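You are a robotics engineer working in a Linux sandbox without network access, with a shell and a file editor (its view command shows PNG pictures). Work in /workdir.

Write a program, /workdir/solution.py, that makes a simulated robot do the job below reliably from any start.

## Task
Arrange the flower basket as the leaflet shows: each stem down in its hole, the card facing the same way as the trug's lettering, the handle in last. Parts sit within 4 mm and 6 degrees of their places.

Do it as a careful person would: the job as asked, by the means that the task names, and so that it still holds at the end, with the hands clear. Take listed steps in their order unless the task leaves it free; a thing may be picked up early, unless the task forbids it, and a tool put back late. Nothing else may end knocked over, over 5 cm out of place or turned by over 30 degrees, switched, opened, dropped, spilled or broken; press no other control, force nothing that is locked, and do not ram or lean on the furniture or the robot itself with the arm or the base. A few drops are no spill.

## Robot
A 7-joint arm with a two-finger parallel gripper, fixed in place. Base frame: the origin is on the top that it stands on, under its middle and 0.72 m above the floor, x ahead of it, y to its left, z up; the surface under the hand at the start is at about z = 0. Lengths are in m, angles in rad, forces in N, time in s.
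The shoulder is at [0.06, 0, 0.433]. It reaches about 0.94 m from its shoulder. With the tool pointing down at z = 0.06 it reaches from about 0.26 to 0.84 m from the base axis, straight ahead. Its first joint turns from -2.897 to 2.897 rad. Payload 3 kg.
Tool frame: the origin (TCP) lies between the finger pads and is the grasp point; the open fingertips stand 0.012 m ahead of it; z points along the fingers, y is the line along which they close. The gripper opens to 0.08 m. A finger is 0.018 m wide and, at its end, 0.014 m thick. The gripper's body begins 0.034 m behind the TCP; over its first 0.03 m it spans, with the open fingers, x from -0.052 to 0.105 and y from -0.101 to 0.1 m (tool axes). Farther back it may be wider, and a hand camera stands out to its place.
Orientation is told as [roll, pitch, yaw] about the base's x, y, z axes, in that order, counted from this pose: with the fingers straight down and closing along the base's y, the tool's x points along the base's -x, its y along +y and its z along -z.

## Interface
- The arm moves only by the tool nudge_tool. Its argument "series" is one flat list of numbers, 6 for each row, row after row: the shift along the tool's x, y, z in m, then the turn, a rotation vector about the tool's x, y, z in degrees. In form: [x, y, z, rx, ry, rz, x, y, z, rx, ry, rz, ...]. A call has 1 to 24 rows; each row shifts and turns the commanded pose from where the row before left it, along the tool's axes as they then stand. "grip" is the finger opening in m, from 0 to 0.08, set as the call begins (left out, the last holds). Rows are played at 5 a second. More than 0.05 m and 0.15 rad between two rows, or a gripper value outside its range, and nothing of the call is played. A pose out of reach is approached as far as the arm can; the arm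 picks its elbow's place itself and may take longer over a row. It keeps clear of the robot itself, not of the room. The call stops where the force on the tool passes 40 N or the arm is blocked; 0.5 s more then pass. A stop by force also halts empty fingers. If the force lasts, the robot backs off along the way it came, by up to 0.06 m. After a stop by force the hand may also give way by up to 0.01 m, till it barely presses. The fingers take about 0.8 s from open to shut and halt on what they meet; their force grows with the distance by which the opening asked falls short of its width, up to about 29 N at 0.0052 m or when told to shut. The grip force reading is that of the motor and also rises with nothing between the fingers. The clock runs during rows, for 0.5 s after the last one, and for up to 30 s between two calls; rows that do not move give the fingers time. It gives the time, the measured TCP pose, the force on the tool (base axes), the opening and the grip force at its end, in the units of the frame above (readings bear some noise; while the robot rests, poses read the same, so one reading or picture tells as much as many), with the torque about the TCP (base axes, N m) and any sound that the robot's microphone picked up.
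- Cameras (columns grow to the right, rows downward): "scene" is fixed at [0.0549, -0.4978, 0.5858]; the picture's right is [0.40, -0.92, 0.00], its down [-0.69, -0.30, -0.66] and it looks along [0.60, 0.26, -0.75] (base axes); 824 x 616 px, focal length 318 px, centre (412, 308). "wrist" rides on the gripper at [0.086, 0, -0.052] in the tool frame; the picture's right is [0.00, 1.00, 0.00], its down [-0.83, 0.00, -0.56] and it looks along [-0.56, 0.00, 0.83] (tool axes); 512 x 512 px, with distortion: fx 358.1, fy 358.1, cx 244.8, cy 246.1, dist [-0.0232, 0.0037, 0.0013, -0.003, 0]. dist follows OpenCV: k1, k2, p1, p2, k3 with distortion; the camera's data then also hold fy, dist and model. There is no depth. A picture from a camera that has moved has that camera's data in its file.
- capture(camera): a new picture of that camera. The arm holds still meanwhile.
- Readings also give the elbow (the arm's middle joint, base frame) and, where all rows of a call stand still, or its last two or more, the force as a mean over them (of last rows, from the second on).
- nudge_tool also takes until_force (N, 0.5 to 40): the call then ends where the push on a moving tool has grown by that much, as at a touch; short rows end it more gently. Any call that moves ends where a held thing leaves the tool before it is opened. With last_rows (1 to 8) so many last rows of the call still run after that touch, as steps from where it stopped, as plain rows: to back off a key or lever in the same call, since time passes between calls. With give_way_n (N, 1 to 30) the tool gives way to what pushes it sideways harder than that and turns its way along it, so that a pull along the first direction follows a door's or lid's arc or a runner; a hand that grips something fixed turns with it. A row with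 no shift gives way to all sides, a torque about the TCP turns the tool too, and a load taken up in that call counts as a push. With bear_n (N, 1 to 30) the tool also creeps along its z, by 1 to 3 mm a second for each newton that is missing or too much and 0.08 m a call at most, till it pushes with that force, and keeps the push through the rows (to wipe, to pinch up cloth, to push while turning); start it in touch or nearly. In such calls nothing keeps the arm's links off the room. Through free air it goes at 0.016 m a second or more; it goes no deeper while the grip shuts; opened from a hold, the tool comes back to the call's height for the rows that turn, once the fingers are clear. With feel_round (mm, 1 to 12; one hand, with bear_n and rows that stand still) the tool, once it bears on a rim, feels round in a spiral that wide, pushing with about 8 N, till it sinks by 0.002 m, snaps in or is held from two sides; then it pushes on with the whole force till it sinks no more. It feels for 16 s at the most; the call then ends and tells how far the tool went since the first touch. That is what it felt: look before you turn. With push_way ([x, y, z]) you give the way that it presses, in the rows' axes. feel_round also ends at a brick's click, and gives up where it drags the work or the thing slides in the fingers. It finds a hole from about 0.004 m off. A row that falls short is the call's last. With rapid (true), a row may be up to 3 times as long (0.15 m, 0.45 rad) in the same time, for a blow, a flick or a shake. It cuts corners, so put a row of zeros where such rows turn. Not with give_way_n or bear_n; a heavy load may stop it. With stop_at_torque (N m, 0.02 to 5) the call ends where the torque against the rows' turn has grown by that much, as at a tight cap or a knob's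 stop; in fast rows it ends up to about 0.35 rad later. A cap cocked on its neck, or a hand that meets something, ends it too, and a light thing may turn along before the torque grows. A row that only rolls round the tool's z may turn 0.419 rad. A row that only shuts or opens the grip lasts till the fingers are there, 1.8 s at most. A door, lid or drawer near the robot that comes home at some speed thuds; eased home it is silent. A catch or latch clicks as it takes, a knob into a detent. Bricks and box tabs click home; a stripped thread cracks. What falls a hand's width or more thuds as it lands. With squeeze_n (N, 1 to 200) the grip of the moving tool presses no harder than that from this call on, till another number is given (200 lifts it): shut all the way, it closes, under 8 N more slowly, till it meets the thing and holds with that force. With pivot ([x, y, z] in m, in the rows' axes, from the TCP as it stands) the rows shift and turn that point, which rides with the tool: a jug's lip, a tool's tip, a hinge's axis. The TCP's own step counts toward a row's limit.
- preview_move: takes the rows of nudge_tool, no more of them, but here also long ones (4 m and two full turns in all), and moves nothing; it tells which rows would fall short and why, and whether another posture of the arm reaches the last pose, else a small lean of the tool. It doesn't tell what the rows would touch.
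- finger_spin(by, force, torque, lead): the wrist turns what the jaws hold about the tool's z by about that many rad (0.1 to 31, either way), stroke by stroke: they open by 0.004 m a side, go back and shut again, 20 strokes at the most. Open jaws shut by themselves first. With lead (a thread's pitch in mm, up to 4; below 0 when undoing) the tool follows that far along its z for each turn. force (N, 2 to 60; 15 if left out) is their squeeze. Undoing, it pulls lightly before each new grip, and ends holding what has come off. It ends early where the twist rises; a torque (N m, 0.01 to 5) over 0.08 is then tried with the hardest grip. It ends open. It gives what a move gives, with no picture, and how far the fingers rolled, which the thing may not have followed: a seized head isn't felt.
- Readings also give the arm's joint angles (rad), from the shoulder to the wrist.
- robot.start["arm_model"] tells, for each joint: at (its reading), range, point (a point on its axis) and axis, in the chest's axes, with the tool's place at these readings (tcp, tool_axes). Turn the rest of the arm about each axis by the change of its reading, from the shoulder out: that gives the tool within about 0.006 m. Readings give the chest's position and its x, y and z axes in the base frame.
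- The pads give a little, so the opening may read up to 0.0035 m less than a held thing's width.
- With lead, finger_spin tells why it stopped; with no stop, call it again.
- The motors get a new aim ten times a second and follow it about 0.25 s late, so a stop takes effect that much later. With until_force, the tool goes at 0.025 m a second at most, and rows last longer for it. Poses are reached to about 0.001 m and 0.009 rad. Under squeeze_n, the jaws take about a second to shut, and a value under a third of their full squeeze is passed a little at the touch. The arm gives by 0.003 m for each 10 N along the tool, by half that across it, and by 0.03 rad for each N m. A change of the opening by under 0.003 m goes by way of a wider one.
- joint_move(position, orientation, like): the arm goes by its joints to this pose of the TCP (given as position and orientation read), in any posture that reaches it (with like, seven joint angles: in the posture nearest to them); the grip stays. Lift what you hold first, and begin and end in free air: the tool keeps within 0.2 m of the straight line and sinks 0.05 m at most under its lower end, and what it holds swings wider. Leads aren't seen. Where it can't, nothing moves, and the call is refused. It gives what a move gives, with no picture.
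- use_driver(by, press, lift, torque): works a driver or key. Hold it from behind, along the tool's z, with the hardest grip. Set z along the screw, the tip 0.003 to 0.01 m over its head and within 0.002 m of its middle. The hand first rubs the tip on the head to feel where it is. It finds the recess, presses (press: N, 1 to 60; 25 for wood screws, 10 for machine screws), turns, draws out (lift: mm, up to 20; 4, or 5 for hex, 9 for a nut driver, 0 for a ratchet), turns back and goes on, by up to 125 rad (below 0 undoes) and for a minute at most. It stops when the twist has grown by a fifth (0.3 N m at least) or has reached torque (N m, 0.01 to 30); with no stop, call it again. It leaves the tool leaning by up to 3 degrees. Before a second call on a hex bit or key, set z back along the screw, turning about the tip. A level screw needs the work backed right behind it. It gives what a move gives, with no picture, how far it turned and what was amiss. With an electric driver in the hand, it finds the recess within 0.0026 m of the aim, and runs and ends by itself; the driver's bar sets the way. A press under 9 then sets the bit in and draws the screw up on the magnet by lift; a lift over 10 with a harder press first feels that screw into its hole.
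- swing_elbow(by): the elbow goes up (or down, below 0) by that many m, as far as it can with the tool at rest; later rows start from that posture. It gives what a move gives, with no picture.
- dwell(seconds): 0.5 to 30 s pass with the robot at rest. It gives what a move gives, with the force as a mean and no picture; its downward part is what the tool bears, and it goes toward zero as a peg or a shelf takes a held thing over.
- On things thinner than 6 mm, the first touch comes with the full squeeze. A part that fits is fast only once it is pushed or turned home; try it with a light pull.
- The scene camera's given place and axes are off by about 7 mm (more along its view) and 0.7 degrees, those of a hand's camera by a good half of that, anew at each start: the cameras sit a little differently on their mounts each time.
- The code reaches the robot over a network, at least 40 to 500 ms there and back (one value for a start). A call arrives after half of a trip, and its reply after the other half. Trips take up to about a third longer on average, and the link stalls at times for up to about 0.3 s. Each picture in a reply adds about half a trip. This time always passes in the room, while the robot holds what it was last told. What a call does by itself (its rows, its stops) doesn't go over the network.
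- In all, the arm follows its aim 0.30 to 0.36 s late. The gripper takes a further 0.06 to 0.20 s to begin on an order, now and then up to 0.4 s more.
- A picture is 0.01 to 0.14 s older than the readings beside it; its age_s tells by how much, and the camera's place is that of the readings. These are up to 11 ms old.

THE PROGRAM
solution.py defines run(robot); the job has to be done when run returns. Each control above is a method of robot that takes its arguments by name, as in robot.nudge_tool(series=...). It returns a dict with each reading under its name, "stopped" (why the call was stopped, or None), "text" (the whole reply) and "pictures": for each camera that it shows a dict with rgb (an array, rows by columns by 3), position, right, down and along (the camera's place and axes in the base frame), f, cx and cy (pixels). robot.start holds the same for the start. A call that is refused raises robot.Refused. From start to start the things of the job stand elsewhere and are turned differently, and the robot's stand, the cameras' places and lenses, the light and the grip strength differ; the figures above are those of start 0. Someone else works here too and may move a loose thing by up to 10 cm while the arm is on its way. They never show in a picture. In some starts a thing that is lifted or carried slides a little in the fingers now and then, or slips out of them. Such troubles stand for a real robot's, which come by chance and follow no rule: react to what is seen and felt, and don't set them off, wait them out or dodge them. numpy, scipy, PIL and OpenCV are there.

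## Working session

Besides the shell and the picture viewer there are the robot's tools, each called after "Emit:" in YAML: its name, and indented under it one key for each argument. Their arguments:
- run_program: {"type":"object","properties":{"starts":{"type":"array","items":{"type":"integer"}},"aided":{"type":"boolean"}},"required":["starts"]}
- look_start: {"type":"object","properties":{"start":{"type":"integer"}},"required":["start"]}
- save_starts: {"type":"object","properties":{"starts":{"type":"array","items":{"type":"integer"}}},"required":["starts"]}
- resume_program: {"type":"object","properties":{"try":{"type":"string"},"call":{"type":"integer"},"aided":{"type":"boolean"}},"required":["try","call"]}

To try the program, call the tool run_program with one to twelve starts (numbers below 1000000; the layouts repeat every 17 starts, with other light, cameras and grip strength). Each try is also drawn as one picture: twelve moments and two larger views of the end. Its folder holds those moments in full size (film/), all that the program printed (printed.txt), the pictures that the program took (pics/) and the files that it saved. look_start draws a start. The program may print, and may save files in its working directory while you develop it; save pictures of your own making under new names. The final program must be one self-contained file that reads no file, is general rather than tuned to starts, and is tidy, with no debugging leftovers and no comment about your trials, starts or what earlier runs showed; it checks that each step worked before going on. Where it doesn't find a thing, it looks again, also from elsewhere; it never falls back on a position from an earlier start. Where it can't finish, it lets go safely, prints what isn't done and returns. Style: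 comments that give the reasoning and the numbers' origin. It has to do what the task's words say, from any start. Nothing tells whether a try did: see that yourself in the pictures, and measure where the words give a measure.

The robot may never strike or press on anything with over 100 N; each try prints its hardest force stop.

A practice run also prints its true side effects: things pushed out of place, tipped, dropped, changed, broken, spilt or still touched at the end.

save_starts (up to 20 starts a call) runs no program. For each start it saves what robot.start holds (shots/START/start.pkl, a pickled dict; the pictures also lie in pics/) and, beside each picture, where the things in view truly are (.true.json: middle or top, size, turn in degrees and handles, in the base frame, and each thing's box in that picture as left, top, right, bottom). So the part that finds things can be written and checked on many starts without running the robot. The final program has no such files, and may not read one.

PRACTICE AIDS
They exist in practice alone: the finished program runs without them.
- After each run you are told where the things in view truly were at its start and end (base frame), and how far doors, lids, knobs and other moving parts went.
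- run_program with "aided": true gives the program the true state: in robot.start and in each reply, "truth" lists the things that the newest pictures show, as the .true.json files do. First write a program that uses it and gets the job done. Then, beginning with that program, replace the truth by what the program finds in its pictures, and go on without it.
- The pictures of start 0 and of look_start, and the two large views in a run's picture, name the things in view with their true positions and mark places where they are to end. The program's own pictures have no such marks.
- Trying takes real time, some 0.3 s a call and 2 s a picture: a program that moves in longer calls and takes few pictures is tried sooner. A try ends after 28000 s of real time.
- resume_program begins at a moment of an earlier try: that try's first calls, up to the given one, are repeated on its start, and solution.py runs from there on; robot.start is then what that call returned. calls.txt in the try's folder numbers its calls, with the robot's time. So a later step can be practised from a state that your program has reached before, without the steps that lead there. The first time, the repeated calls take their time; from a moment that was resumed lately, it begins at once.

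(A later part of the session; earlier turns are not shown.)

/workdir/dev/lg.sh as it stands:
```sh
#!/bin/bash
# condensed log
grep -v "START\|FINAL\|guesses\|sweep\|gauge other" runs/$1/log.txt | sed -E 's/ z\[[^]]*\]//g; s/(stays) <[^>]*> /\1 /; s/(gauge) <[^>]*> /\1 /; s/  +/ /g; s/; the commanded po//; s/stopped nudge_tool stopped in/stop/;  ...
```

Emit:
run_program:
  starts: [0,2,3,5,4,7,10,11,12,19,20,22]
  aided: true

```text
start 0: the program ran to its end; ended at 87 s after 34 calls; force stops 0; side effects: none; picture: runs/015_start0/film.png
truly, at the start (base frame, m): blue wooden trug middle [0.238, -0.425, 0.025], turned 6.0 degrees; green foam brick middle [0.205, -0.728, 0.037], turned -72.0 degrees; red chenille rose middle [0.465, -0.087, 0.01], turned -11.0 degrees; red chenille rose middle [0.356, -0.046, 0.023], turned 171.0 degrees; pink chenille rose middle [0.152, -0.256, 0.009], turned -171.0 degrees; pink chenille rose middle [0.431, -0.47, 0.015], turned -39.0 degrees; white chenille daisy middle [0.218, -0.119, 0.02], turned -5.0 degrees; white chenille daisy middle [0.415, -0.268, 0.012], turned -25.0 degrees; chenille lavender sprig middle [0.383, -0.094, 0.081], turned -90.0 degrees; chenille lavender sprig middle [0.382, -0.195, 0.081], turned -90.0 degrees; chenille sunflower middle [0.401, 0.038, 0.015], turned -99.0 degrees; greeting card pick middle [0.279, -0.703, 0.045], turned -72.0 degrees; cane handle middle [0.324, -0.688, 0.109], turned -72.0 degrees; basket leaflet middle [0.568, -0.34, 0.133], turned -90.0 degrees
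truly, at the end (base frame, m): blue wooden trug middle [0.238, -0.425, 0.025], turned 6.0 degrees; green foam brick middle [0.205, -0.728, 0.037], turned -72.0 degrees; red chenille rose middle [0.465, -0.087, 0.01], turned -11.0 degrees; red chenille rose middle [0.356, -0.046, 0.023], turned 171.0 degrees; pink chenille rose middle [0.152, -0.256, 0.009], turned -171.0 degrees; pink chenille rose middle [0.431, -0.47, 0.015], turned -39.0 degrees; white chenille daisy middle [0.218, -0.119, 0.02], turned -5.0 degrees; white chenille daisy middle [0.415, -0.268, 0.012], turned -25.0 degrees; chenille lavender sprig middle [0.383, -0.094, 0.081], turned -90.0 degrees; chenille lavender sprig middle [0.382, -0.195, 0.081], turned -90.0 degrees; chenille sunflower middle [0.401, 0.038, 0.015], turned -99.0 degrees; greeting card pick middle [0.279, -0.703, 0.045], turned -72.0 degrees; cane handle middle [0.237, -0.425, 0.123], turned 6.0 degrees; basket leaflet middle [0.568, -0.34, 0.133], turned -90.0 degrees; handle board middle [0.257, -0.71, 0.018], turned -72.0 degrees; flower board middle [0.308, -0.145, 0.017], turned -90.0 degrees
undone 11 cpu 6 calls 34

start 2: the program ran to its end; ended at 0 s after 0 calls; force stops 0; side effects: none; picture: runs/015_start2/film.png
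truly, at the start (base frame, m): blue wooden trug middle [0.33, 0.143, 0.025], turned -87.0 degrees; green foam brick middle [0.263, -0.148, 0.037], turned -94.0 degrees; red chenille rose middle [0.431, 0.48, 0.015], turned 149.0 degrees; red chenille rose middle [0.43, 0.172, 0.015], turned -48.0 degrees; pink chenille rose middle [0.315, 0.683, 0.036], turned 37.0 degrees; pink chenille rose middle [0.437, 0.382, 0.015], turned -174.0 degrees; white chenille daisy middle [0.283, 0.649, 0.011], turned 178.0 degrees; white chenille daisy middle [0.193, 0.16, 0.012], turned 171.0 degrees; chenille lavender sprig middle [0.378, 0.499, 0.081], turned -92.0 degrees; chenille lavender sprig middle [0.374, 0.398, 0.081], turned -92.0 degrees; chenille sunflower middle [0.398, 0.567, 0.019], turned 123.0 degrees; greeting card pick middle [0.341, -0.154, 0.045], turned -94.0 degrees; cane handle middle [0.388, -0.157, 0.109], turned -94.0 degrees; handle board middle [0.318, -0.152, 0.018], turned -94.0 degrees; basket leaflet middle [0.568, 0.26, 0.133], turned -90.0 degrees
truly, at the end (base frame, m): blue wooden trug middle [0.33, 0.143, 0.025], turned -87.0 degrees; green foam brick middle [0.263, -0.148, 0.037], turned -94.0 degrees; red chenille rose middle [0.431, 0.48, 0.015], turned 149.0 degrees; red chenille rose middle [0.43, 0.172, 0.015], turned -48.0 degrees; pink chenille rose middle [0.315, 0.683, 0.036], turned 37.0 degrees; pink chenille rose middle [0.437, 0.382, 0.015], turned -174.0 degrees; white chenille daisy middle [0.283, 0.649, 0.011], turned 178.0 degrees; white chenille daisy middle [0.193, 0.16, 0.012], turned 171.0 degrees; chenille lavender sprig middle [0.378, 0.499, 0.081], turned -92.0 degrees; chenille lavender sprig middle [0.374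, 0.398, 0.081], turned -92.0 degrees; chenille sunflower middle [0.398, 0.567, 0.019], turned 123.0 degrees; greeting card pick middle [0.341, -0.154, 0.045], turned -94.0 degrees; cane handle middle [0.388, -0.157, 0.109], turned -94.0 degrees; handle board middle [0.318, -0.152, 0.018], turned -94.0 degrees; basket leaflet middle [0.568, 0.26, 0.133], turned -90.0 degrees
EXC Mishap("the handle is out of the hand's reach")
undone 12 cpu 46 calls 0

start 3: the program ran to its end; ended at 107 s after 38 calls; force stops 0; side effects: none; picture: runs/015_start3/film.png
truly, at the start (base frame, m): blue wooden trug middle [0.225, 0.383, 0.025], turned 1.0 degrees; green foam brick middle [0.281, -0.063, 0.037], turned 115.0 degrees; red chenille rose middle [0.254, 0.49, 0.015], turned 53.0 degrees; red chenille rose middle [0.141, 0.818, 0.015], turned 175.0 degrees; pink chenille rose middle [0.394, 0.478, 0.015], turned 128.0 degrees; pink chenille rose middle [0.194, 0.711, 0.023], turned 66.0 degrees; white chenille daisy middle [0.168, 0.474, 0.012], turned -136.0 degrees; white chenille daisy middle [0.175, 0.292, 0.017], turned 15.0 degrees; chenille lavender sprig middle [0.388, 0.707, 0.081], turned -91.0 degrees; chenille lavender sprig middle [0.384, 0.606, 0.081], turned -91.0 degrees; chenille sunflower middle [0.205, 0.573, 0.019], turned -25.0 degrees; greeting card pick middle [0.329, 0.019, 0.045], turned -71.0 degrees; cane handle middle [0.373, 0.034, 0.109], turned -71.0 degrees
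truly, at the end (base frame, m): blue wooden trug middle [0.225, 0.383, 0.025], turned 1.0 degrees; green foam brick middle [0.281, -0.063, 0.037], turned 115.0 degrees; red chenille rose middle [0.254, 0.49, 0.015], turned 53.0 degrees; red chenille rose middle [0.141, 0.818, 0.015], turned 175.0 degrees; pink chenille rose middle [0.394, 0.478, 0.015], turned 128.0 degrees; pink chenille rose middle [0.194, 0.711, 0.023], turned 66.0 degrees; white chenille daisy middle [0.168, 0.474, 0.012], turned -136.0 degrees; white chenille daisy middle [0.171, 0.292, 0.011], turned 17.0 degrees; chenille lavender sprig middle [0.388, 0.707, 0.081], turned -91.0 degrees; chenille lavender sprig middle [0.384, 0.606, 0.081], turned -91.0 degrees; chenille sunflower middle [0.205, 0.573, 0.019], turned -25.0 degrees; cane handle middle [0.225, 0.383, 0.123], turned 1.0 degrees; basket leaflet middle [0.556, 0.41, 0.133], turned -87.0 degrees; flower board middle [0.312, 0.658, 0.017], turned -91.0 degrees
undone 11 cpu 7 calls 38

start 5: the program ran to its end; ended at 92 s after 35 calls; force stops 0; side effects: none; picture: runs/015_start5/film.png
truly, at the start (base frame, m): blue wooden trug middle [0.12, 0.366, 0.025], turned 175.0 degrees; green foam brick middle [0.279, 0.043, 0.037], turned -71.0 degrees; red chenille rose middle [0.259, 0.546, 0.023], turned -180.0 degrees; red chenille rose middle [0.195, 0.286, 0.015], turned 40.0 degrees; pink chenille rose middle [0.352, 0.458, 0.015], turned 44.0 degrees; pink chenille rose middle [0.322, 0.282, 0.015], turned -68.0 degrees; white chenille daisy middle [0.198, 0.711, 0.015], turned -148.0 degrees; white chenille daisy middle [0.167, 0.594, 0.016], turned -113.0 degrees; chenille lavender sprig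 middle [0.377, 0.657, 0.081], turned -98.0 degrees; chenille lavender sprig middle [0.362, 0.557, 0.081], turned -98.0 degrees; chenille sunflower middle [0.416, 0.743, 0.019], turned -82.0 degrees; greeting card pick middle [0.353, 0.068, 0.045], turned -71.0 degrees; cane handle middle [0.397, 0.084, 0.109], turned -71.0 degrees; handle board middle [0.331, 0.061, 0.018], turned -71.0 degrees; basket leaflet middle [0.565, 0.473, 0.133], turned -87.0 degrees
truly, at the end (base frame, m): blue wooden trug middle [0.12, 0.366, 0.025], turned 175.0 degrees; green foam brick middle [0.279, 0.043, 0.037], turned -71.0 degrees; red chenille rose middle [0.259, 0.546, 0.023], turned -180.0 degrees; red chenille rose middle [0.195, 0.286, 0.015], turned 40.0 degrees; pink chenille rose middle [0.352, 0.458, 0.015], turned 44.0 degrees; pink chenille rose middle [0.322, 0.282, 0.015], turned -68.0 degrees; white chenille daisy middle [0.198, 0.711, 0.015], turned -148.0 degrees; white chenille daisy middle [0.167, 0.594, 0.016], turned -113.0 degrees; chenille lavender sprig middle [0.377, 0.657, 0.081], turned -98.0 degrees; chenille lavender sprig middle [0.362, 0.557, 0.081], turned -98.0 degrees; chenille sunflower middle [0.416, 0.743, 0.019], turned -82.0 degrees; cane handle middle [0.12, 0.366, 0.123], turned -6.0 degrees; flower board middle [0.296, 0.616, 0.017], turned -98.0 degrees
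undone 11 cpu 7 calls 35

start 4: the program ran to its end; ended at 50 s after 21 calls; force stops 0; side effects: none; picture: runs/015_start4/film.png
truly, at the start (base frame, m): blue wooden trug middle [0.554, -0.09, 0.025], turned -54.0 degrees; green foam brick middle [0.703, -0.426, 0.037], turned -29.0 degrees; red chenille rose middle [0.308, -0.069, 0.015], turned -68.0 degrees; red chenille rose middle [0.47, 0.124, 0.015], turned 155.0 degrees; pink chenille rose middle [0.222, -0.002, 0.01], turned 55.0 degrees; pink chenille rose middle [0.538, 0.081, 0.015], turned -144.0 degrees; white chenille daisy middle [0.327, 0.086, 0.02], turned -125.0 degrees; white chenille daisy middle [0.376, 0.254, 0.012], turned -172.0 degrees; chenille lavender sprig middle [0.337, 0.204, 0.081], turned -45.0 degrees; chenille lavender sprig middle [0.408, 0.132, 0.081], turned -45.0 degrees; chenille sunflower middle [0.372, -0.167, 0.015], turned 102.0 degrees; greeting card pick middle [0.74, -0.357, 0.045], turned -29.0 degrees; cane handle middle [0.763, -0.316, 0.109], turned -29.0 degrees; basket leaflet middle [0.642, 0.161, 0.133], turned -45.0 degrees; flower board middle [0.32, 0.115, 0.017], turned -45.0 degrees
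truly, at the end (base frame, m): blue wooden trug middle [0.554, -0.09, 0.025], turned -54.0 degrees; green foam brick middle [0.703, -0.426, 0.037], turned -29.0 degrees; red chenille rose middle [0.308, -0.069, 0.015], turned -68.0 degrees; red chenille rose middle [0.47, 0.124, 0.015], turned 155.0 degrees; pink chenille rose middle [0.222, -0.002, 0.01], turned 55.0 degrees; pink chenille rose middle [0.399, -0.344, 0.015], turned 59.0 degrees; white chenille daisy middle [0.327, 0.086, 0.02], turned -125.0 degrees; white chenille daisy middle [0.376, 0.254, 0.012], turned -172.0 degrees; chenille lavender sprig middle [0.337, 0.204, 0.081], turned -45.0 degrees; chenille lavender sprig middle [0.408, 0.132, 0.081], turned -45.0 degrees; chenille sunflower middle [0.372, -0.167, 0.015], turned 102.0 degrees; greeting card pick middle [0.74, -0.357, 0.045], turned -29.0 degrees; cane handle middle [0.763, -0.316, 0.109], turned -29.0 degrees
undone 12 cpu 9 calls 21

start 7: the program ran to its end; ended at 138 s after 66 calls; force stops 0; side effects: none; picture: runs/015_start7/film.png
truly, at the start (base frame, m): blue wooden trug middle [0.392, 0.15, 0.025], turned 78.0 degrees; green foam brick middle [0.271, -0.216, 0.037], turned 65.0 degrees; red chenille rose middle [0.248, 0.536, 0.023], turned -1.0 degrees; red chenille rose middle [0.163, 0.524, 0.015], turned 40.0 degrees; pink chenille rose middle [0.212, 0.339, 0.015], turned 49.0 degrees; pink chenille rose middle [0.183, 0.134, 0.015], turned -42.0 degrees; white chenille daisy middle [0.195, 0.414, 0.011], turned -51.0 degrees; white chenille daisy middle [0.264, 0.193, 0.012], turned -30.0 degrees; chenille lavender sprig middle [0.408, 0.535, 0.081], turned -86.0 degrees; chenille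 lavender sprig middle [0.413, 0.434, 0.081], turned -86.0 degrees; chenille sunflower middle [0.293, 0.442, 0.036], turned -54.0 degrees; greeting card pick middle [0.352, -0.18, 0.045], turned -104.0 degrees; cane handle middle [0.398, -0.191, 0.109], turned -104.0 degrees; basket leaflet middle [0.568, 0.26, 0.133], turned -90.0 degrees
truly, at the end (base frame, m): blue wooden trug middle [0.392, 0.15, 0.025], turned 78.0 degrees; green foam brick middle [0.271, -0.216, 0.037], turned 65.0 degrees; red chenille rose middle [0.031, 0.503, 0.009], turned 171.0 degrees; red chenille rose middle [0.163, 0.524, 0.015], turned 40.0 degrees; pink chenille rose middle [0.212, 0.339, 0.015], turned 49.0 degrees; pink chenille rose middle [0.183, 0.134, 0.015], turned -42.0 degrees; white chenille daisy middle [0.195, 0.414, 0.011], turned -51.0 degrees; white chenille daisy middle [0.264, 0.193, 0.012], turned -30.0 degrees; chenille lavender sprig middle [0.412, 0.536, 0.081], turned -87.0 degrees; chenille lavender sprig middle [0.417, 0.434, 0.081], turned -87.0 degrees; chenille sunflower middle [0.295, 0.443, 0.036], turned -55.0 degrees; greeting card pick middle [0.352, -0.18, 0.045], turned -104.0 degrees; cane handle middle [0.398, -0.191, 0.109], turned -104.0 degrees; flower board middle [0.339, 0.48, 0.017], turned -87.0 degrees
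undone 12 cpu 20 calls 66

start 10: the program ran to its end; ended at 110 s after 60 calls; force stops 0; side effects: none; picture: runs/015_start10/film.png
truly, at the start (base frame, m): blue wooden trug middle [0.502, 0.269, 0.025], turned -103.0 degrees; green foam brick middle [0.778, 0.284, 0.037], turned -12.0 degrees; red chenille rose middle [0.285, 0.424, 0.023], turned -1.0 degrees; red chenille rose middle [0.264, 0.371, 0.023], turned 27.0 degrees; pink chenille rose middle [0.386, 0.177, 0.015], turned 99.0 degrees; pink chenille rose middle [0.335, 0.389, 0.015], turned -146.0 degrees; white chenille daisy middle [0.267, 0.183, 0.012], turned 119.0 degrees; white chenille daisy middle [0.025, 0.27, 0.016], turned -86.0 degrees; chenille lavender sprig middle [0.094, 0.383, 0.081], turned 0.0 degrees; chenille lavender sprig middle [0.195, 0.382, 0.081], turned 0.0 degrees; chenille sunflower middle [-0.026, 0.339, 0.019], turned -151.0 degrees; greeting card pick middle [0.777, 0.376, 0.045], turned 13.0 degrees; cane handle middle [0.766, 0.422, 0.109], turned 13.0 degrees; basket leaflet middle [0.34, 0.568, 0.133], turned 0.0 degrees; flower board middle [0.145, 0.308, 0.017], turned 0.0 degrees
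truly, at the end (base frame, m): blue wooden trug middle [0.502, 0.269, 0.025], turned -103.0 degrees; green foam brick middle [0.502, 0.269, 0.041], turned 77.0 degrees; red chenille rose middle [0.285, 0.424, 0.023], turned -1.0 degrees; red chenille rose middle [0.264, 0.371, 0.023], turned 27.0 degrees; pink chenille rose middle [0.386, 0.177, 0.015], turned 99.0 degrees; pink chenille rose middle [0.335, 0.389, 0.015], turned -146.0 degrees; white chenille daisy middle [0.267, 0.183, 0.012], turned 119.0 degrees; white chenille daisy middle [0.025, 0.27, 0.016], turned -86.0 degrees; chenille lavender sprig middle [0.094, 0.383, 0.081], turned 0.0 degrees; chenille lavender sprig middle [0.195, 0.382, 0.081], turned 0.0 degrees; chenille sunflower middle [-0.026, 0.339, 0.019], turned -151.0 degrees; greeting card pick middle [0.486, 0.271, 0.079], turned -106.0 degrees; cane handle middle [0.766, 0.422, 0.109], turned 13.0 degrees; basket leaflet middle [0.34, 0.568, 0.133], turned 0.0 degrees; flower board middle [0.145, 0.308, 0.017], turned 0.0 degrees
undone 0 cpu 12 calls 60

start 11: the program ran to its end; ended at 350 s after 139 calls; force stops 0; side effects: none; picture: runs/015_start11/film.png
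truly, at the start (base frame, m): blue wooden trug middle [0.433, -0.015, 0.025], turned -133.0 degrees; green foam brick middle [0.211, -0.317, 0.037], turned -144.0 degrees; red chenille rose middle [0.779, 0.233, 0.023], turned -112.0 degrees; red chenille rose middle [0.333, 0.081, 0.015], turned -59.0 degrees; pink chenille rose middle [0.783, 0.361, 0.015], turned 134.0 degrees; pink chenille rose middle [0.403, 0.103, 0.015], turned -121.0 degrees; white chenille daisy middle [0.461, 0.16, 0.016], turned 75.0 degrees; white chenille daisy middle [0.593, 0.081, 0.016], turned 144.0 degrees; chenille lavender sprig middle [0.736, 0.199, 0.081], turned -134.0 degrees; chenille lavender sprig middle [0.665, 0.127, 0.081], turned -134.0 degrees; chenille sunflower middle [0.531, -0.062, 0.015], turned 145.0 degrees; greeting card pick middle [0.308, -0.322, 0.045], turned -117.0 degrees; cane handle middle [0.35, -0.344, 0.109], turned -117.0 degrees; flower board middle [0.646, 0.214, 0.017], turned -134.0 degrees
truly, at the end (base frame, m): blue wooden trug middle [0.433, -0.015, 0.025], turned -133.0 degrees; green foam brick middle [0.433, -0.014, 0.041], turned -133.0 degrees; red chenille rose middle [0.779, 0.233, 0.023], turned -112.0 degrees; red chenille rose middle [0.333, 0.081, 0.015], turned -59.0 degrees; pink chenille rose middle [0.783, 0.361, 0.015], turned 134.0 degrees; pink chenille rose middle [0.403, 0.103, 0.015], turned -121.0 degrees; white chenille daisy middle [0.461, 0.16, 0.016], turned 75.0 degrees; white chenille daisy middle [0.593, 0.081, 0.016], turned 144.0 degrees; chenille lavender sprig middle [0.736, 0.199, 0.081], turned -134.0 degrees; chenille lavender sprig middle [0.665, 0.127, 0.081], turned -134.0 degrees; chenille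 sunflower middle [0.531, -0.062, 0.015], turned 145.0 degrees; greeting card pick middle [0.42, -0.002, 0.079], turned -132.0 degrees; cane handle middle [0.349, -0.343, 0.109], turned -117.0 degrees; basket leaflet middle [0.691, -0.112, 0.133], turned -135.0 degrees; flower board middle [0.646, 0.214, 0.017], turned -134.0 degrees
Trying again: the card slipped out.
Trying again: the fingers did not get the card.
undone 0 cpu 41 calls 139

start 12: the program ran to its end; ended at 434 s after 163 calls; force stops 0; side effects: basket handle is still touched; picture: runs/015_start12/film.png
truly, at the start (base frame, m): blue wooden trug middle [0.329, 0.039, 0.025], turned -90.0 degrees; green foam brick middle [0.439, -0.305, 0.029], turned 82.0 degrees; red chenille rose middle [0.367, 0.524, 0.023], turned 40.0 degrees; red chenille rose middle [0.425, 0.247, 0.015], turned 36.0 degrees; pink chenille rose middle [0.243, 0.525, 0.023], turned -1.0 degrees; pink chenille rose middle [0.212, 0.029, 0.015], turned 126.0 degrees; white chenille daisy middle [0.142, 0.481, 0.012], turned -63.0 degrees; white chenille daisy middle [0.184, 0.229, 0.016], turned -26.0 degrees; chenille lavender sprig middle [0.373, 0.416, 0.081], turned -91.0 degrees; chenille lavender sprig middle [0.37, 0.314, 0.081], turned -91.0 degrees; chenille sunflower middle [0.256, 0.45, 0.036], turned -56.0 degrees; greeting card pick middle [0.254, -0.272, 0.045], turned -79.0 degrees; cane handle middle [0.3, -0.263, 0.109], turned -79.0 degrees; flower board middle [0.297, 0.365, 0.017], turned -91.0 degrees; basket leaflet middle [0.554, 0.167, 0.133], turned -91.0 degrees
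truly, at the end (base frame, m): blue wooden trug middle [0.329, 0.039, 0.025], turned -90.0 degrees; green foam brick middle [0.329, 0.039, 0.041], turned 90.0 degrees; red chenille rose middle [0.367, 0.524, 0.023], turned 40.0 degrees; red chenille rose middle [0.425, 0.247, 0.015], turned 36.0 degrees; pink chenille rose middle [0.243, 0.525, 0.023], turned -1.0 degrees; pink chenille rose middle [0.212, 0.029, 0.015], turned 126.0 degrees; white chenille daisy middle [0.142, 0.481, 0.012], turned -63.0 degrees; white chenille daisy middle [0.184, 0.229, 0.016], turned -26.0 degrees; chenille lavender sprig middle [0.373, 0.416, 0.081], turned -91.0 degrees; chenille lavender sprig middle [0.37, 0.314, 0.081], turned -91.0 degrees; chenille sunflower middle [0.256, 0.45, 0.036], turned -56.0 degrees; greeting card pick middle [0.254, -0.272, 0.045], turned -79.0 degrees; cane handle middle [0.0, 0.29, 0.057], turned 0.0 degrees; flower board middle [0.297, 0.365, 0.017], turned -91.0 degrees; basket leaflet middle [0.554, 0.167, 0.133], turned -91.0 degrees
Trying again: the handle slipped out.
EXC Trouble('dev cap')
undone 1 cpu 91 calls 164

start 19: the program ran to its end; ended at 155 s after 79 calls; force stops 0; side effects: none; picture: runs/015_start19/film.png
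truly, at the start (base frame, m): blue wooden trug middle [0.33, 0.143, 0.025], turned -87.0 degrees; green foam brick middle [0.263, -0.148, 0.037], turned -94.0 degrees; red chenille rose middle [0.431, 0.48, 0.015], turned 149.0 degrees; red chenille rose middle [0.43, 0.172, 0.015], turned -49.0 degrees; pink chenille rose middle [0.315, 0.683, 0.036], turned 36.0 degrees; pink chenille rose middle [0.437, 0.382, 0.015], turned -174.0 degrees; white chenille daisy middle [0.283, 0.648, 0.011], turned 178.0 degrees; white chenille daisy middle [0.193, 0.16, 0.012], turned 171.0 degrees; chenille lavender sprig middle [0.379, 0.499, 0.081], turned -92.0 degrees; chenille lavender sprig middle [0.374, 0.398, 0.081], turned -92.0 degrees; chenille sunflower middle [0.398, 0.566, 0.019], turned 123.0 degrees; greeting card pick middle [0.341, -0.154, 0.045], turned -94.0 degrees; cane handle middle [0.388, -0.157, 0.109], turned -94.0 degrees; basket leaflet middle [0.568, 0.26, 0.133], turned -90.0 degrees; flower board middle [0.302, 0.45, 0.017], turned -92.0 degrees
truly, at the end (base frame, m): blue wooden trug middle [0.33, 0.143, 0.025], turned -87.0 degrees; green foam brick middle [0.263, -0.148, 0.037], turned -94.0 degrees; red chenille rose middle [0.431, 0.48, 0.015], turned 149.0 degrees; red chenille rose middle [0.43, 0.172, 0.015], turned -49.0 degrees; pink chenille rose middle [0.315, 0.683, 0.036], turned 36.0 degrees; pink chenille rose middle [0.437, 0.382, 0.015], turned -174.0 degrees; white chenille daisy middle [0.283, 0.648, 0.011], turned 178.0 degrees; white chenille daisy middle [0.193, 0.16, 0.012], turned 171.0 degrees; chenille lavender sprig middle [0.379, 0.499, 0.081], turned -92.0 degrees; chenille lavender sprig middle [0.374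, 0.398, 0.081], turned -92.0 degrees; chenille sunflower middle [0.398, 0.566, 0.019], turned 123.0 degrees; flower board middle [0.302, 0.45, 0.017], turned -92.0 degrees; basket leaflet middle [0.568, 0.26, 0.133], turned -90.0 degrees
undone 12 cpu 34 calls 79

start 20: the program ran to its end; ended at 186 s after 94 calls; force stops 0; side effects: none; picture: runs/015_start20/film.png
truly, at the start (base frame, m): blue wooden trug middle [0.225, 0.383, 0.025], turned 1.0 degrees; green foam brick middle [0.281, -0.062, 0.037], turned 115.0 degrees; red chenille rose middle [0.254, 0.49, 0.015], turned 53.0 degrees; red chenille rose middle [0.14, 0.818, 0.015], turned 175.0 degrees; pink chenille rose middle [0.394, 0.478, 0.015], turned 128.0 degrees; pink chenille rose middle [0.194, 0.712, 0.023], turned 66.0 degrees; white chenille daisy middle [0.168, 0.474, 0.012], turned -136.0 degrees; white chenille daisy middle [0.175, 0.292, 0.017], turned 15.0 degrees; chenille lavender sprig middle [0.388, 0.707, 0.081], turned -91.0 degrees; chenille lavender sprig middle [0.384, 0.606, 0.081], turned -91.0 degrees; chenille sunflower middle [0.205, 0.574, 0.019], turned -24.0 degrees; greeting card pick middle [0.329, 0.019, 0.045], turned -71.0 degrees; cane handle middle [0.373, 0.034, 0.109], turned -71.0 degrees
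truly, at the end (base frame, m): blue wooden trug middle [0.225, 0.383, 0.025], turned 1.0 degrees; red chenille rose middle [0.254, 0.49, 0.015], turned 53.0 degrees; red chenille rose middle [0.14, 0.818, 0.015], turned 175.0 degrees; pink chenille rose middle [0.194, 0.712, 0.023], turned 66.0 degrees; white chenille daisy middle [0.168, 0.474, 0.012], turned -136.0 degrees; white chenille daisy middle [0.175, 0.292, 0.017], turned 15.0 degrees; chenille lavender sprig middle [0.388, 0.707, 0.081], turned -91.0 degrees; chenille lavender sprig middle [0.384, 0.606, 0.081], turned -91.0 degrees; chenille sunflower middle [0.205, 0.574, 0.019], turned -24.0 degrees; cane handle middle [0.373, 0.034, 0.109], turned -71.0 degrees; flower board middle [0.312, 0.658, 0.017], turned -91.0 degrees; basket leaflet middle [0.556, 0.41, 0.133], turned -87.0 degrees
undone 12 cpu 39 calls 94

start 22: the program ran to its end; ended at 213 s after 103 calls; force stops 0; side effects: none; picture: runs/015_start22/film.png
truly, at the start (base frame, m): blue wooden trug middle [0.12, 0.366, 0.025], turned 175.0 degrees; green foam brick middle [0.279, 0.043, 0.037], turned -71.0 degrees; red chenille rose middle [0.259, 0.546, 0.023], turned -180.0 degrees; red chenille rose middle [0.195, 0.286, 0.015], turned 40.0 degrees; pink chenille rose middle [0.352, 0.458, 0.015], turned 44.0 degrees; pink chenille rose middle [0.322, 0.282, 0.015], turned -68.0 degrees; white chenille daisy middle [0.198, 0.711, 0.015], turned -148.0 degrees; white chenille daisy middle [0.167, 0.594, 0.016], turned -113.0 degrees; chenille lavender sprig middle [0.377, 0.657, 0.081], turned -98.0 degrees; chenille lavender sprig middle [0.362, 0.557, 0.081], turned -98.0 degrees; chenille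 sunflower middle [0.416, 0.743, 0.019], turned -82.0 degrees; greeting card pick middle [0.353, 0.068, 0.045], turned -71.0 degrees; cane handle middle [0.397, 0.084, 0.109], turned -71.0 degrees
truly, at the end (base frame, m): blue wooden trug middle [0.12, 0.366, 0.025], turned 175.0 degrees; green foam brick middle [0.279, 0.043, 0.037], turned -71.0 degrees; red chenille rose middle [0.259, 0.546, 0.023], turned -180.0 degrees; red chenille rose middle [0.195, 0.286, 0.015], turned 40.0 degrees; pink chenille rose middle [0.352, 0.458, 0.015], turned 44.0 degrees; pink chenille rose middle [0.322, 0.282, 0.015], turned -68.0 degrees; white chenille daisy middle [0.198, 0.711, 0.015], turned -148.0 degrees; white chenille daisy middle [0.167, 0.594, 0.016], turned -113.0 degrees; chenille lavender sprig middle [0.377, 0.657, 0.081], turned -98.0 degrees; chenille lavender sprig middle [0.362, 0.557, 0.081], turned -98.0 degrees; chenille sunflower middle [0.416, 0.743, 0.019], turned -82.0 degrees; greeting card pick middle [0.353, 0.068, 0.045], turned -71.0 degrees; cane handle middle [0.397, 0.084, 0.109], turned -71.0 degrees; flower board middle [0.296, 0.616, 0.017], turned -98.0 degrees
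undone 12 cpu 47 calls 103
```

```bash
cd /workdir; for s in 0 3 5; do echo == $s; dev/lg.sh 015_start$s 130 | awk '/tilt [0-9]/{n++; if(n%3!=1) next} {print}' | head -32; done
```

```text
== 0
[0|0|3] PLAN handle in the trug 0.0284 <handle [ 0.324 -0.689 0.109] err[-0.2 -1.2 0. ] dtilt0 dyaw1.0> 0/w14/z195/o40
[3|5|4] stays <handle [ 0.324 -0.69 0.109] err[ 0.1 -1.5 0. ] dtilt0 dyaw0.4> 1 0.54 1 0.00163
[5|10|4] reached <handle [ 0.324 -0.69 0.109] err[ 0.1 -1.5 0. ] dtilt0 dyaw0.4> [-0.5 0.1 0.1] [-0.2 0.2 -0.7]
[6|12|4] gripped 0.0128 0.014
[7|14|4] tilt 0 model 0.115 w 12.8
[10|25|4] tilt 0 model 0.115 w 12.7
[13|33|4] tilt 0 model 0.115 w 0
[16|51|4] tilt 0 model 0.115 w 12.7
[19|63|4] tilt 0 model 0.115 w 12.7
[20|63|4] gauge rigid 0.984 0.917
[20|63|4] gauge <handle [ 0.155 -0.509 0.235] err[-0.2 -1.2 0.6] dtilt1 dyaw-0.3> [ 0.5 -1. -0.4] [0.3 0.6 0. ] 0.0127
[22|65|5] tilt 1 model 0.124 w 0
[22|65|5] stays <trug [ 0.238 -0.426 0.025] err[-0.4 -1. 0. ] dtilt0 dyaw-0.3> 2 0.989 1 0.000308
[25|69|5] tilt 1 model 0.124 w 12.7
[25|69|5] above <handle [ 0.237 -0.426 0.156] err[ 0.2 -2. 0.4] dtilt-1 dyaw-0.2>
[27|75|5] felt <handle [ 0.237 -0.425 0.124] err[-0.2 -0.2 0.4] dtilt0 dyaw-0.6> [ 1. -1.3] depth 26.6 of 0.028 [ 0.3 -0.7 1.4] Fa
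[28|77|5] tilt 0 model 0.287 w 23
[34|87|6] stays <trug [ 0.238 -0.426 0.025] err[-0.4 -1.3 0. ] dtilt0 dyaw-0.3> 2 0.986 0.944 0.000432
[34|87|6] stays <handle [ 0.237 -0.426 0.123] err[-0.3 -1.3 0.1] dtilt0 dyaw-0.4> 2 0.723 1 0.00156
[34|87|6] cpu 6.42
== 3
[0|0|3] PLAN handle in the trug 0.0372 <handle [0.373 0.034 0.109] err[-0.3 0. -0.1] dtilt0 dyaw-0.1> 45/w14/z195/o40
[5|10|4] stays <handle [0.372 0.034 0.109] err[-0.7 -0.2 -0.1] dtilt0 dyaw0.4> 1 0.607 1 0.00158
[7|18|4] reached <handle [0.372 0.034 0.109] err[-0.7 -0.2 -0.1] dtilt0 dyaw0.4> [ 0. -0.7 -0.9] [ 0.9 -0.1 0.2]
[8|19|4] gripped 0.0129 0.014
[9|22|4] tilt 1 model 0.287 w 12.9
[12|34|4] tilt 1 model 0.353 w 12.9
[15|43|4] tilt 1 model 0.353 w 0
[18|62|4] tilt 1 model 0.353 w 12.9
[21|75|5] tilt 0 model 0.353 w 12.9
[22|75|5] gauge rigid 0.936 0.709
[22|75|5] gauge <handle [0.172 0.435 0.282] err[ 0. -0.4 0.5] dtilt0 dyaw0.6> [ 0.5 -0.1 -0.6] [-0. -0.1 -0.2] 0.0129
[24|78|5] tilt 1 model 0.196 w 0
[24|78|6] stays <trug [0.224 0.382 0.025] err[-0.5 -0.6 0. ] dtilt0 dyaw0.3> 2 0.987 1 0.000672
[27|84|6] tilt 0 model 0.196 w 12.9
[29|87|6] above <handle [0.225 0.382 0.156] err[-0.2 -0.8 0.7] dtilt-1 dyaw0.7>
[30|90|6] tilt 1 model 0.295 w 12.9
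[31|94|6] felt <handle [0.224 0.381 0.123] err[-1.1 -0.8 0.4] dtilt-1 dyaw0.7> [1. 1.1] depth 27.6 of 0.028 [0.4 0.6 1.6] False Fa
[38|106|7] stays <trug [0.225 0.383 0.025] err[-0.3 -0.4 0. ] dtilt0 dyaw0.2> 2 0.986 0.952 0.000501
[38|106|7] stays <handle [0.224 0.384 0.123] err[-1.3 0.6 0.2] dtilt1 dyaw0.4> 2 0.611 1 0.00275
[38|106|7] cpu 7.34
== 5
[0|0|4] PLAN handle in the trug 0.133 <handle [0.397 0.084 0.109] err[-0.2 -0.4 0. ] dtilt0 dyaw-0.1> 20/w14/z195/o40
[3|6|4] stays <handle [0.397 0.084 0.109] err[ 0.3 -0.1 0. ] dtilt0 dyaw0.1> 1 0.56 1 0.00152
[5|11|4] reached <handle [0.397 0.084 0.109] err[ 0.3 -0.1 0. ] dtilt0 dyaw0.1> [-0.4 -0.6 1.1] [-0.6 -0.3 0.1]
[7|15|4] gripped 0.0142 0.014
[8|18|4] tilt 1 model 0.168 w 14.5
[11|21|4] tilt 1 model 0.111 w 0
[14|39|4] tilt 1 model 0.111 w 14.5
[17|47|4] tilt 1 model 0.111 w 0
[20|65|4] tilt 1 model 0.111 w 14.5
[22|69|5] gauge rigid 0.689 0.426
[22|69|5] gauge <handle [0.067 0.313 0.281] err[-0.7 0.5 9. ] dtilt-0 dyaw0.5> [0.8 0.3 0.8] [ 0.6 -0.4 -0.6] 0.0145
[23|71|5] tilt 2 model 0.693 w 14.5
[24|71|5] stays <trug [0.119 0.366 0.025] err[-0.6 0.1 0. ] dtilt0 dyaw-0.3> 2 0.877 1 0.000787
[26|74|5] tilt 1 model 0.133 w 14.5
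[26|74|5] above <handle [0.119 0.366 0.156] err[0. 1.1 8.8] dtilt-1 dyaw0.5>
[28|80|5] stop row 12: touch [1.4, 0.8, -0.1]
[28|80|5] felt <handle [0.12 0.368 0.129] err[-0.9 1.9 4.3] dtilt0 dyaw0.6> [-0.5 -2.1] depth 21.7 of 0.028 [ 1.4 0.8 -0.1] False 
[29|82|5] tilt 0 model 0.111 w 23.1
[34|90|7] stays <trug [0.12 0.366 0.025] err[-0.2 0. 0. ] dtilt0 dyaw-0.4> 2 0.988 0.954 0.000448
[34|90|7] stays <handle [0.119 0.367 0.123] err[-1.1 0.9 0.1] dtilt1 dyaw0.7> 2 0.628 1 0.00239
[35|92|7] cpu 6.83
```

```bash
cd /workdir; for s in 4 7 10 11; do echo == $s; dev/lg.sh 015_start$s 150 | grep -v "stays\|present\|stem end" | head -48; done
```

```text
== 4
[0|0|3] LAY ANEW <pink rose [0.538 0.081 0.015] err[ 0.1 0.3 -0. ] dtilt0> rim/w18/z63/o34R 2.22
[6|12|4] reached <pink rose [0.539 0.081 0.015] err[ 0.6 0.4 -0. ] dtilt0> [-0.5 0.5 0.6] [ 0.2 0.8 -0.2]
[8|17|4] gripped 0.0162 0.018
[20|47|9] settle <pink rose [ 0.399 -0.344 0.015] err[-0.1 0. -0. ] dtilt0> 2 0.689 0.944 [0.77 0.79 0.1 0.67 0.86 0.67 0.85]
[21|50|9] cpu 9.11
== 7
[0|0|4] LAY ANEW <red rose [0.246 0.535 0.023] err[-1.8 -0.5 -0. ] dtilt0> rim/w18/z63/o34R 2.24
[5|11|4] reached <red rose [0.246 0.536 0.023] err[-1.5 -0.1 -0. ] dtilt-0> [ 0.2 -0.6 -0.2] [ 0.6 0. -0.2]
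[7|14|4] gripped 0.0201 0.018
[8|16|4] stop row 3: the held thing left the toolse is now the measured one [0.5, 0.3, 0.4]
[10|19|4] MISHAP the red rose did not come free
[16|29|8] LAY ANEW <red rose [0.247 0.536 0.029] err[-1.8 0.3 10.9] dtilt13> rim/w18/z63/o34R 2.25
[21|42|8] reached <red rose [0.247 0.536 0.029] err[-1.8 0.3 10.9] dtilt13> [-0.4 -0.1 0.5] [-1.2 0.9 -0.4]
[23|46|8] no grip 0.0001
[25|49|8] MISHAP the fingers did not get the red rose
[33|65|12] settle <red rose [0.249 0.537 0.018] err[-0.9 0. 0.3] dtilt-1> 2 0.624 0.722 [0.5 0.39 0.07 0.59 0.6 ]
[33|65|13] LAY ANEW <red rose [0.249 0.537 0.018] err[-0.9 0. 0.3] dtilt-1> rim/w18/z63/o34R 2.65
[38|78|13] reached <red rose [0.25 0.537 0.018] err[-0.1 -0.2 0.3] dtilt-1> [-0.6 0.2 -0.4] [-0.3 0.1 0. ]
[40|82|13] gripped 0.0185 0.018
[41|83|13] stop row 4: the held thing left the toolse is now the measured one [0.9, -0.7, 0.5]
[43|87|13] MISHAP the red rose did not come free
[48|96|16] LAY ANEW <red rose [0.251 0.536 0.026] err[-0.4 0.2 8.4] dtilt-1> 75/w30/z63/o46 1.79
[53|108|16] reached <red rose [0.251 0.536 0.026] err[-0.4 0.2 8.4] dtilt-1> [-0.4 -1.5 0. ] [ 0.7 0.4 -0.2]
[54|110|16] gripped 0.0133 0.03
[58|123|18] stop row 10: touch [0.9, 1.2, 0.0]
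[65|134|20] settle <red rose [0.031 0.502 0.01 ] err[-0.5 -1.3 1.3] dtilt-1> 2 0.759 0.759 [ 0.04 0.59 -0.1 0.08 0.11 0.69]
[66|138|20] cpu 20.1
== 10
[0|0|4] PLAN brick in the trug 0.325 <brick [0.778 0.283 0.037] err[-0.1 -0.8 -0. ] dtilt0 dyaw-179.6> 0/w54/z54/o80
[6|13|4] reached <brick [0.778 0.284 0.037] err[-0. -0. -0.] dtilt0 dyaw-179.6> [-0.1 -0.1 0.5] [ 0.3 -0.6 -0.4]
[7|15|4] gripped 0.0533 0.054
[11|23|5] gauge rigid 1.22 0.985
[11|23|5] gauge <brick [0.551 0.218 0.127] err[-0.9 0.4 -0.9] dtilt1 dyaw-0.4> [0. 0.3 0.9] [-0.8 0.1 0.2] 0.0533
[15|28|5] above <brick [0.502 0.269 0.084] err[-0.9 -0.3 -1.1] dtilt-1 dyaw-0.0>
[17|35|5] felt <brick [0.502 0.269 0.041] err[-1. 0. -0.9] dtilt-1 dyaw-0.0> [-0.2 0.2] depth 37.9 of 0.038 [-1.3 -0.2 0.6] False False
[26|51|8] PLAN card in hole 3 of the front row 1.24 <card [0.776 0.376 0.045] err[-0.8 0.3 -0.4] dtilt3 dyaw-0.1> 16/w40/z66/o58
[31|61|8] reached <card [0.776 0.376 0.045] err[-0.9 0.5 -0.4] dtilt3 dyaw-0.1> [ 0.8 -0.5 1.1] [ 0. -0.5 0.5]
[33|64|8] gripped 0.04 0.04
[41|80|9] gauge rigid 0.709 0.494
[41|80|9] gauge <card [0.504 0.257 0.164] err[0.2 0.1 0.7] dtilt-2 dyaw2.9> [-0.3 0. -0.2] [-0.9 -0.3 0.6] 0.0393
[48|88|10] above <card [0.488 0.272 0.112] err[0.7 0.3 0.7] dtilt-4 dyaw2.8>
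[50|95|10] felt <card [0.488 0.272 0.08 ] err[1. 0.2 0.6] dtilt-4 dyaw2.8> [-1. 0.6] depth 27.4 of 0.028 [-0.4 1. 2.4] False False
[60|110|12] cpu 12
== 11
[0|0|7] PLAN brick in the trug 0.449 <brick [ 0.211 -0.317 0.037] err[ 0.4 -0.5 -0. ] dtilt0 dyaw-179.4> 0/w54/z54/o80
[7|22|7] reached <brick [ 0.212 -0.317 0.037] err[ 0.6 -0. -0. ] dtilt0 dyaw-179.4> [-1.1 -0.1 -1. ] [ 0.8 0.8 -0.6]
[8|24|7] gripped 0.0536 0.054
[13|38|10] gauge rigid 1.21 0.946
[13|38|10] gauge <brick [0.458 0.01 0.111] err[ 0.3 0.4 -0.9] dtilt0 dyaw0.6> [0. 0.2 0.3] [-0.5 0.2 -0.2] 0.0536
[20|50|10] above <brick [ 0.433 -0.015 0.084] err[ 0.2 -0.5 -0.8] dtilt-1 dyaw0.7>
[22|58|10] felt <brick [ 0.433 -0.014 0.041] err[ 0.5 -0.5 -0.1] dtilt-1 dyaw0.7> [0.4 0.1] depth 38.1 of 0.038 [ 0.2 -0.1 1.6] False False
[29|74|16] PLAN card in hole 3 of the front row 0.608 <card [ 0.308 -0.322 0.045] err[-0.4 0.2 -0. ] dtilt-1 dyaw-1.1> 16/w40/z66/o58
[36|99|18] reached <card [ 0.307 -0.322 0.045] err[-0.6 0.1 -0.2] dtilt-1 dyaw-0.5> [ 0.5 -0.1 0.5] [-0.4 0.5 0.2]
[37|101|18] gripped 0.0398 0.04
[45|123|21] MISHAP the card slipped out
[54|140|24] settle <card [0.446 0.321 0.001] err[-0.3 -0.2 -1.5] dtilt3 dyaw-179.2> 2 0.954 1 [0.89 0.89 0.16]
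[54|140|24] PLAN card in hole 3 of the front row inf None None
[54|140|24] PLAN card in hole 3 of the front row inf None None
[54|140|24] PLAN card in its block 1.12 <card [0.446 0.321 0.001] err[-0.3 -0.2 -1.5] dtilt3 dyaw0.8> -90/w40/z63/o54
[59|154|24] stop row 6: touchs [-0.8, -0.5, -0.2]
[59|154|24] reached <card [0.443 0.323 0.002] FALSE? dtilt5 dyaw2.9> [ 0.9 0.1 -1.6] [-0.8 -0.5 -0.2]
[60|156|24] no grip 0
[62|160|24] MISHAP the fingers did not get the card
[69|177|27] settle <card [0.501 0.321 0.003] err[-0.1 0.2 -0. ] dtilt3 dyaw-179.9> 2 0.95 1 [0.89 0.88 0.08]
[69|177|27] PLAN card in hole 3 of the front row inf None None
[69|177|27] PLAN card in hole 3 of the front row inf None None
[69|177|27] PLAN card in its block 1.01 <card [0.501 0.321 0.003] err[-0.1 0.2 -0. ] dtilt3 dyaw0.1> -90/w40/z63/o54
[75|197|28] stop row 16: touch [0.5, -0.4, -0.2]
[75|197|28] reached <card [0.5 0.323 0.003] err[-1.4 1.7 0.1] dtilt3 dyaw-0.0> [ 0.4 -0.1 4.6] [ 0.5 -0.4 -0.2]
[76|199|28] gripped 0.0392 0.04
[81|215|29] gauge rigid 0.675 0.598
[81|215|29] gauge <card [ 0.308 -0.322 0.231] err[-0.1 -0.2 -2.4] dtilt-3 dyaw0.5> [ 0.8 -0.1 0.7] [ 0.5 -0.5 -0.3] 0.0392
[88|227|30] above <card [ 0.309 -0.322 0.078] err[ 0.7 0.1 -1.9] dtilt-3 dyaw-0.1>
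[90|234|30] felt <card [ 0.309 -0.322 0.045] err[ 0.9 -0. -2.7] dtilt-3 dyaw-0.2> [ 1. -0.3] depth 27.7 of 0.028 [-0.4 -1. -0.8] False False
[99|262|33] POSTURE off [ 0.21 -0. -0.21 0. -0.01 -0.01 0.01]
[101|264|35] PLAN card in hole 3 of the front row 0.378 <card [ 0.308 -0.321 0.045] err[-1.7 -0.2 0. ] dtilt-1 dyaw-0.5> 45/w40/z66/o58
[107|279|35] reached <card [ 0.308 -0.321 0.045] err[-1.6 -0.2 0.1] dtilt-1 dyaw-0.4> [ 0.8 -0.4 -0.1] [ 0.4 0.5 -0.9]
[108|281|35] gripped 0.0397 0.04
[113|293|37] gauge rigid 0.503 0.434
[113|293|37] gauge <card [ 0.437 -0.019 0.164] err[ 0.9 -0.6 -0.2] dtilt-1 dyaw-0.4> [-0. 0. 0.2] [ 0.1 -0.3 -0.2] 0.0397
[120|306|37] above <card [ 0.421 -0.003 0.112] err[ 0.7 -0.9 0.2] dtilt-2 dyaw-0.0>
[121|309|37] stop row 12: touch [0.1, 0.0, -0.1]
[121|309|37] felt <card [ 0.42 -0.002 0.105] err[ 0.4 -0.4 0.4] dtilt-2 dyaw-0.0> [-0.7 0.1] depth 1.58 of 0.028 [ 0.1 0. -0.1] False True
[127|318|37] above <card [ 0.422 -0.004 0.111] err[ 1.1 -0.4 -0.3] dtilt-2 dyaw0.0>
[129|325|37] felt <card [ 0.422 -0.005 0.079] err[ 0.8 -0.6 0.4] dtilt-2 dyaw0.0> [ 1.8 -0.6] depth 27.6 of 0.028 [ 0. 0. -0.1] False False
[139|350|41] cpu 40.8
```

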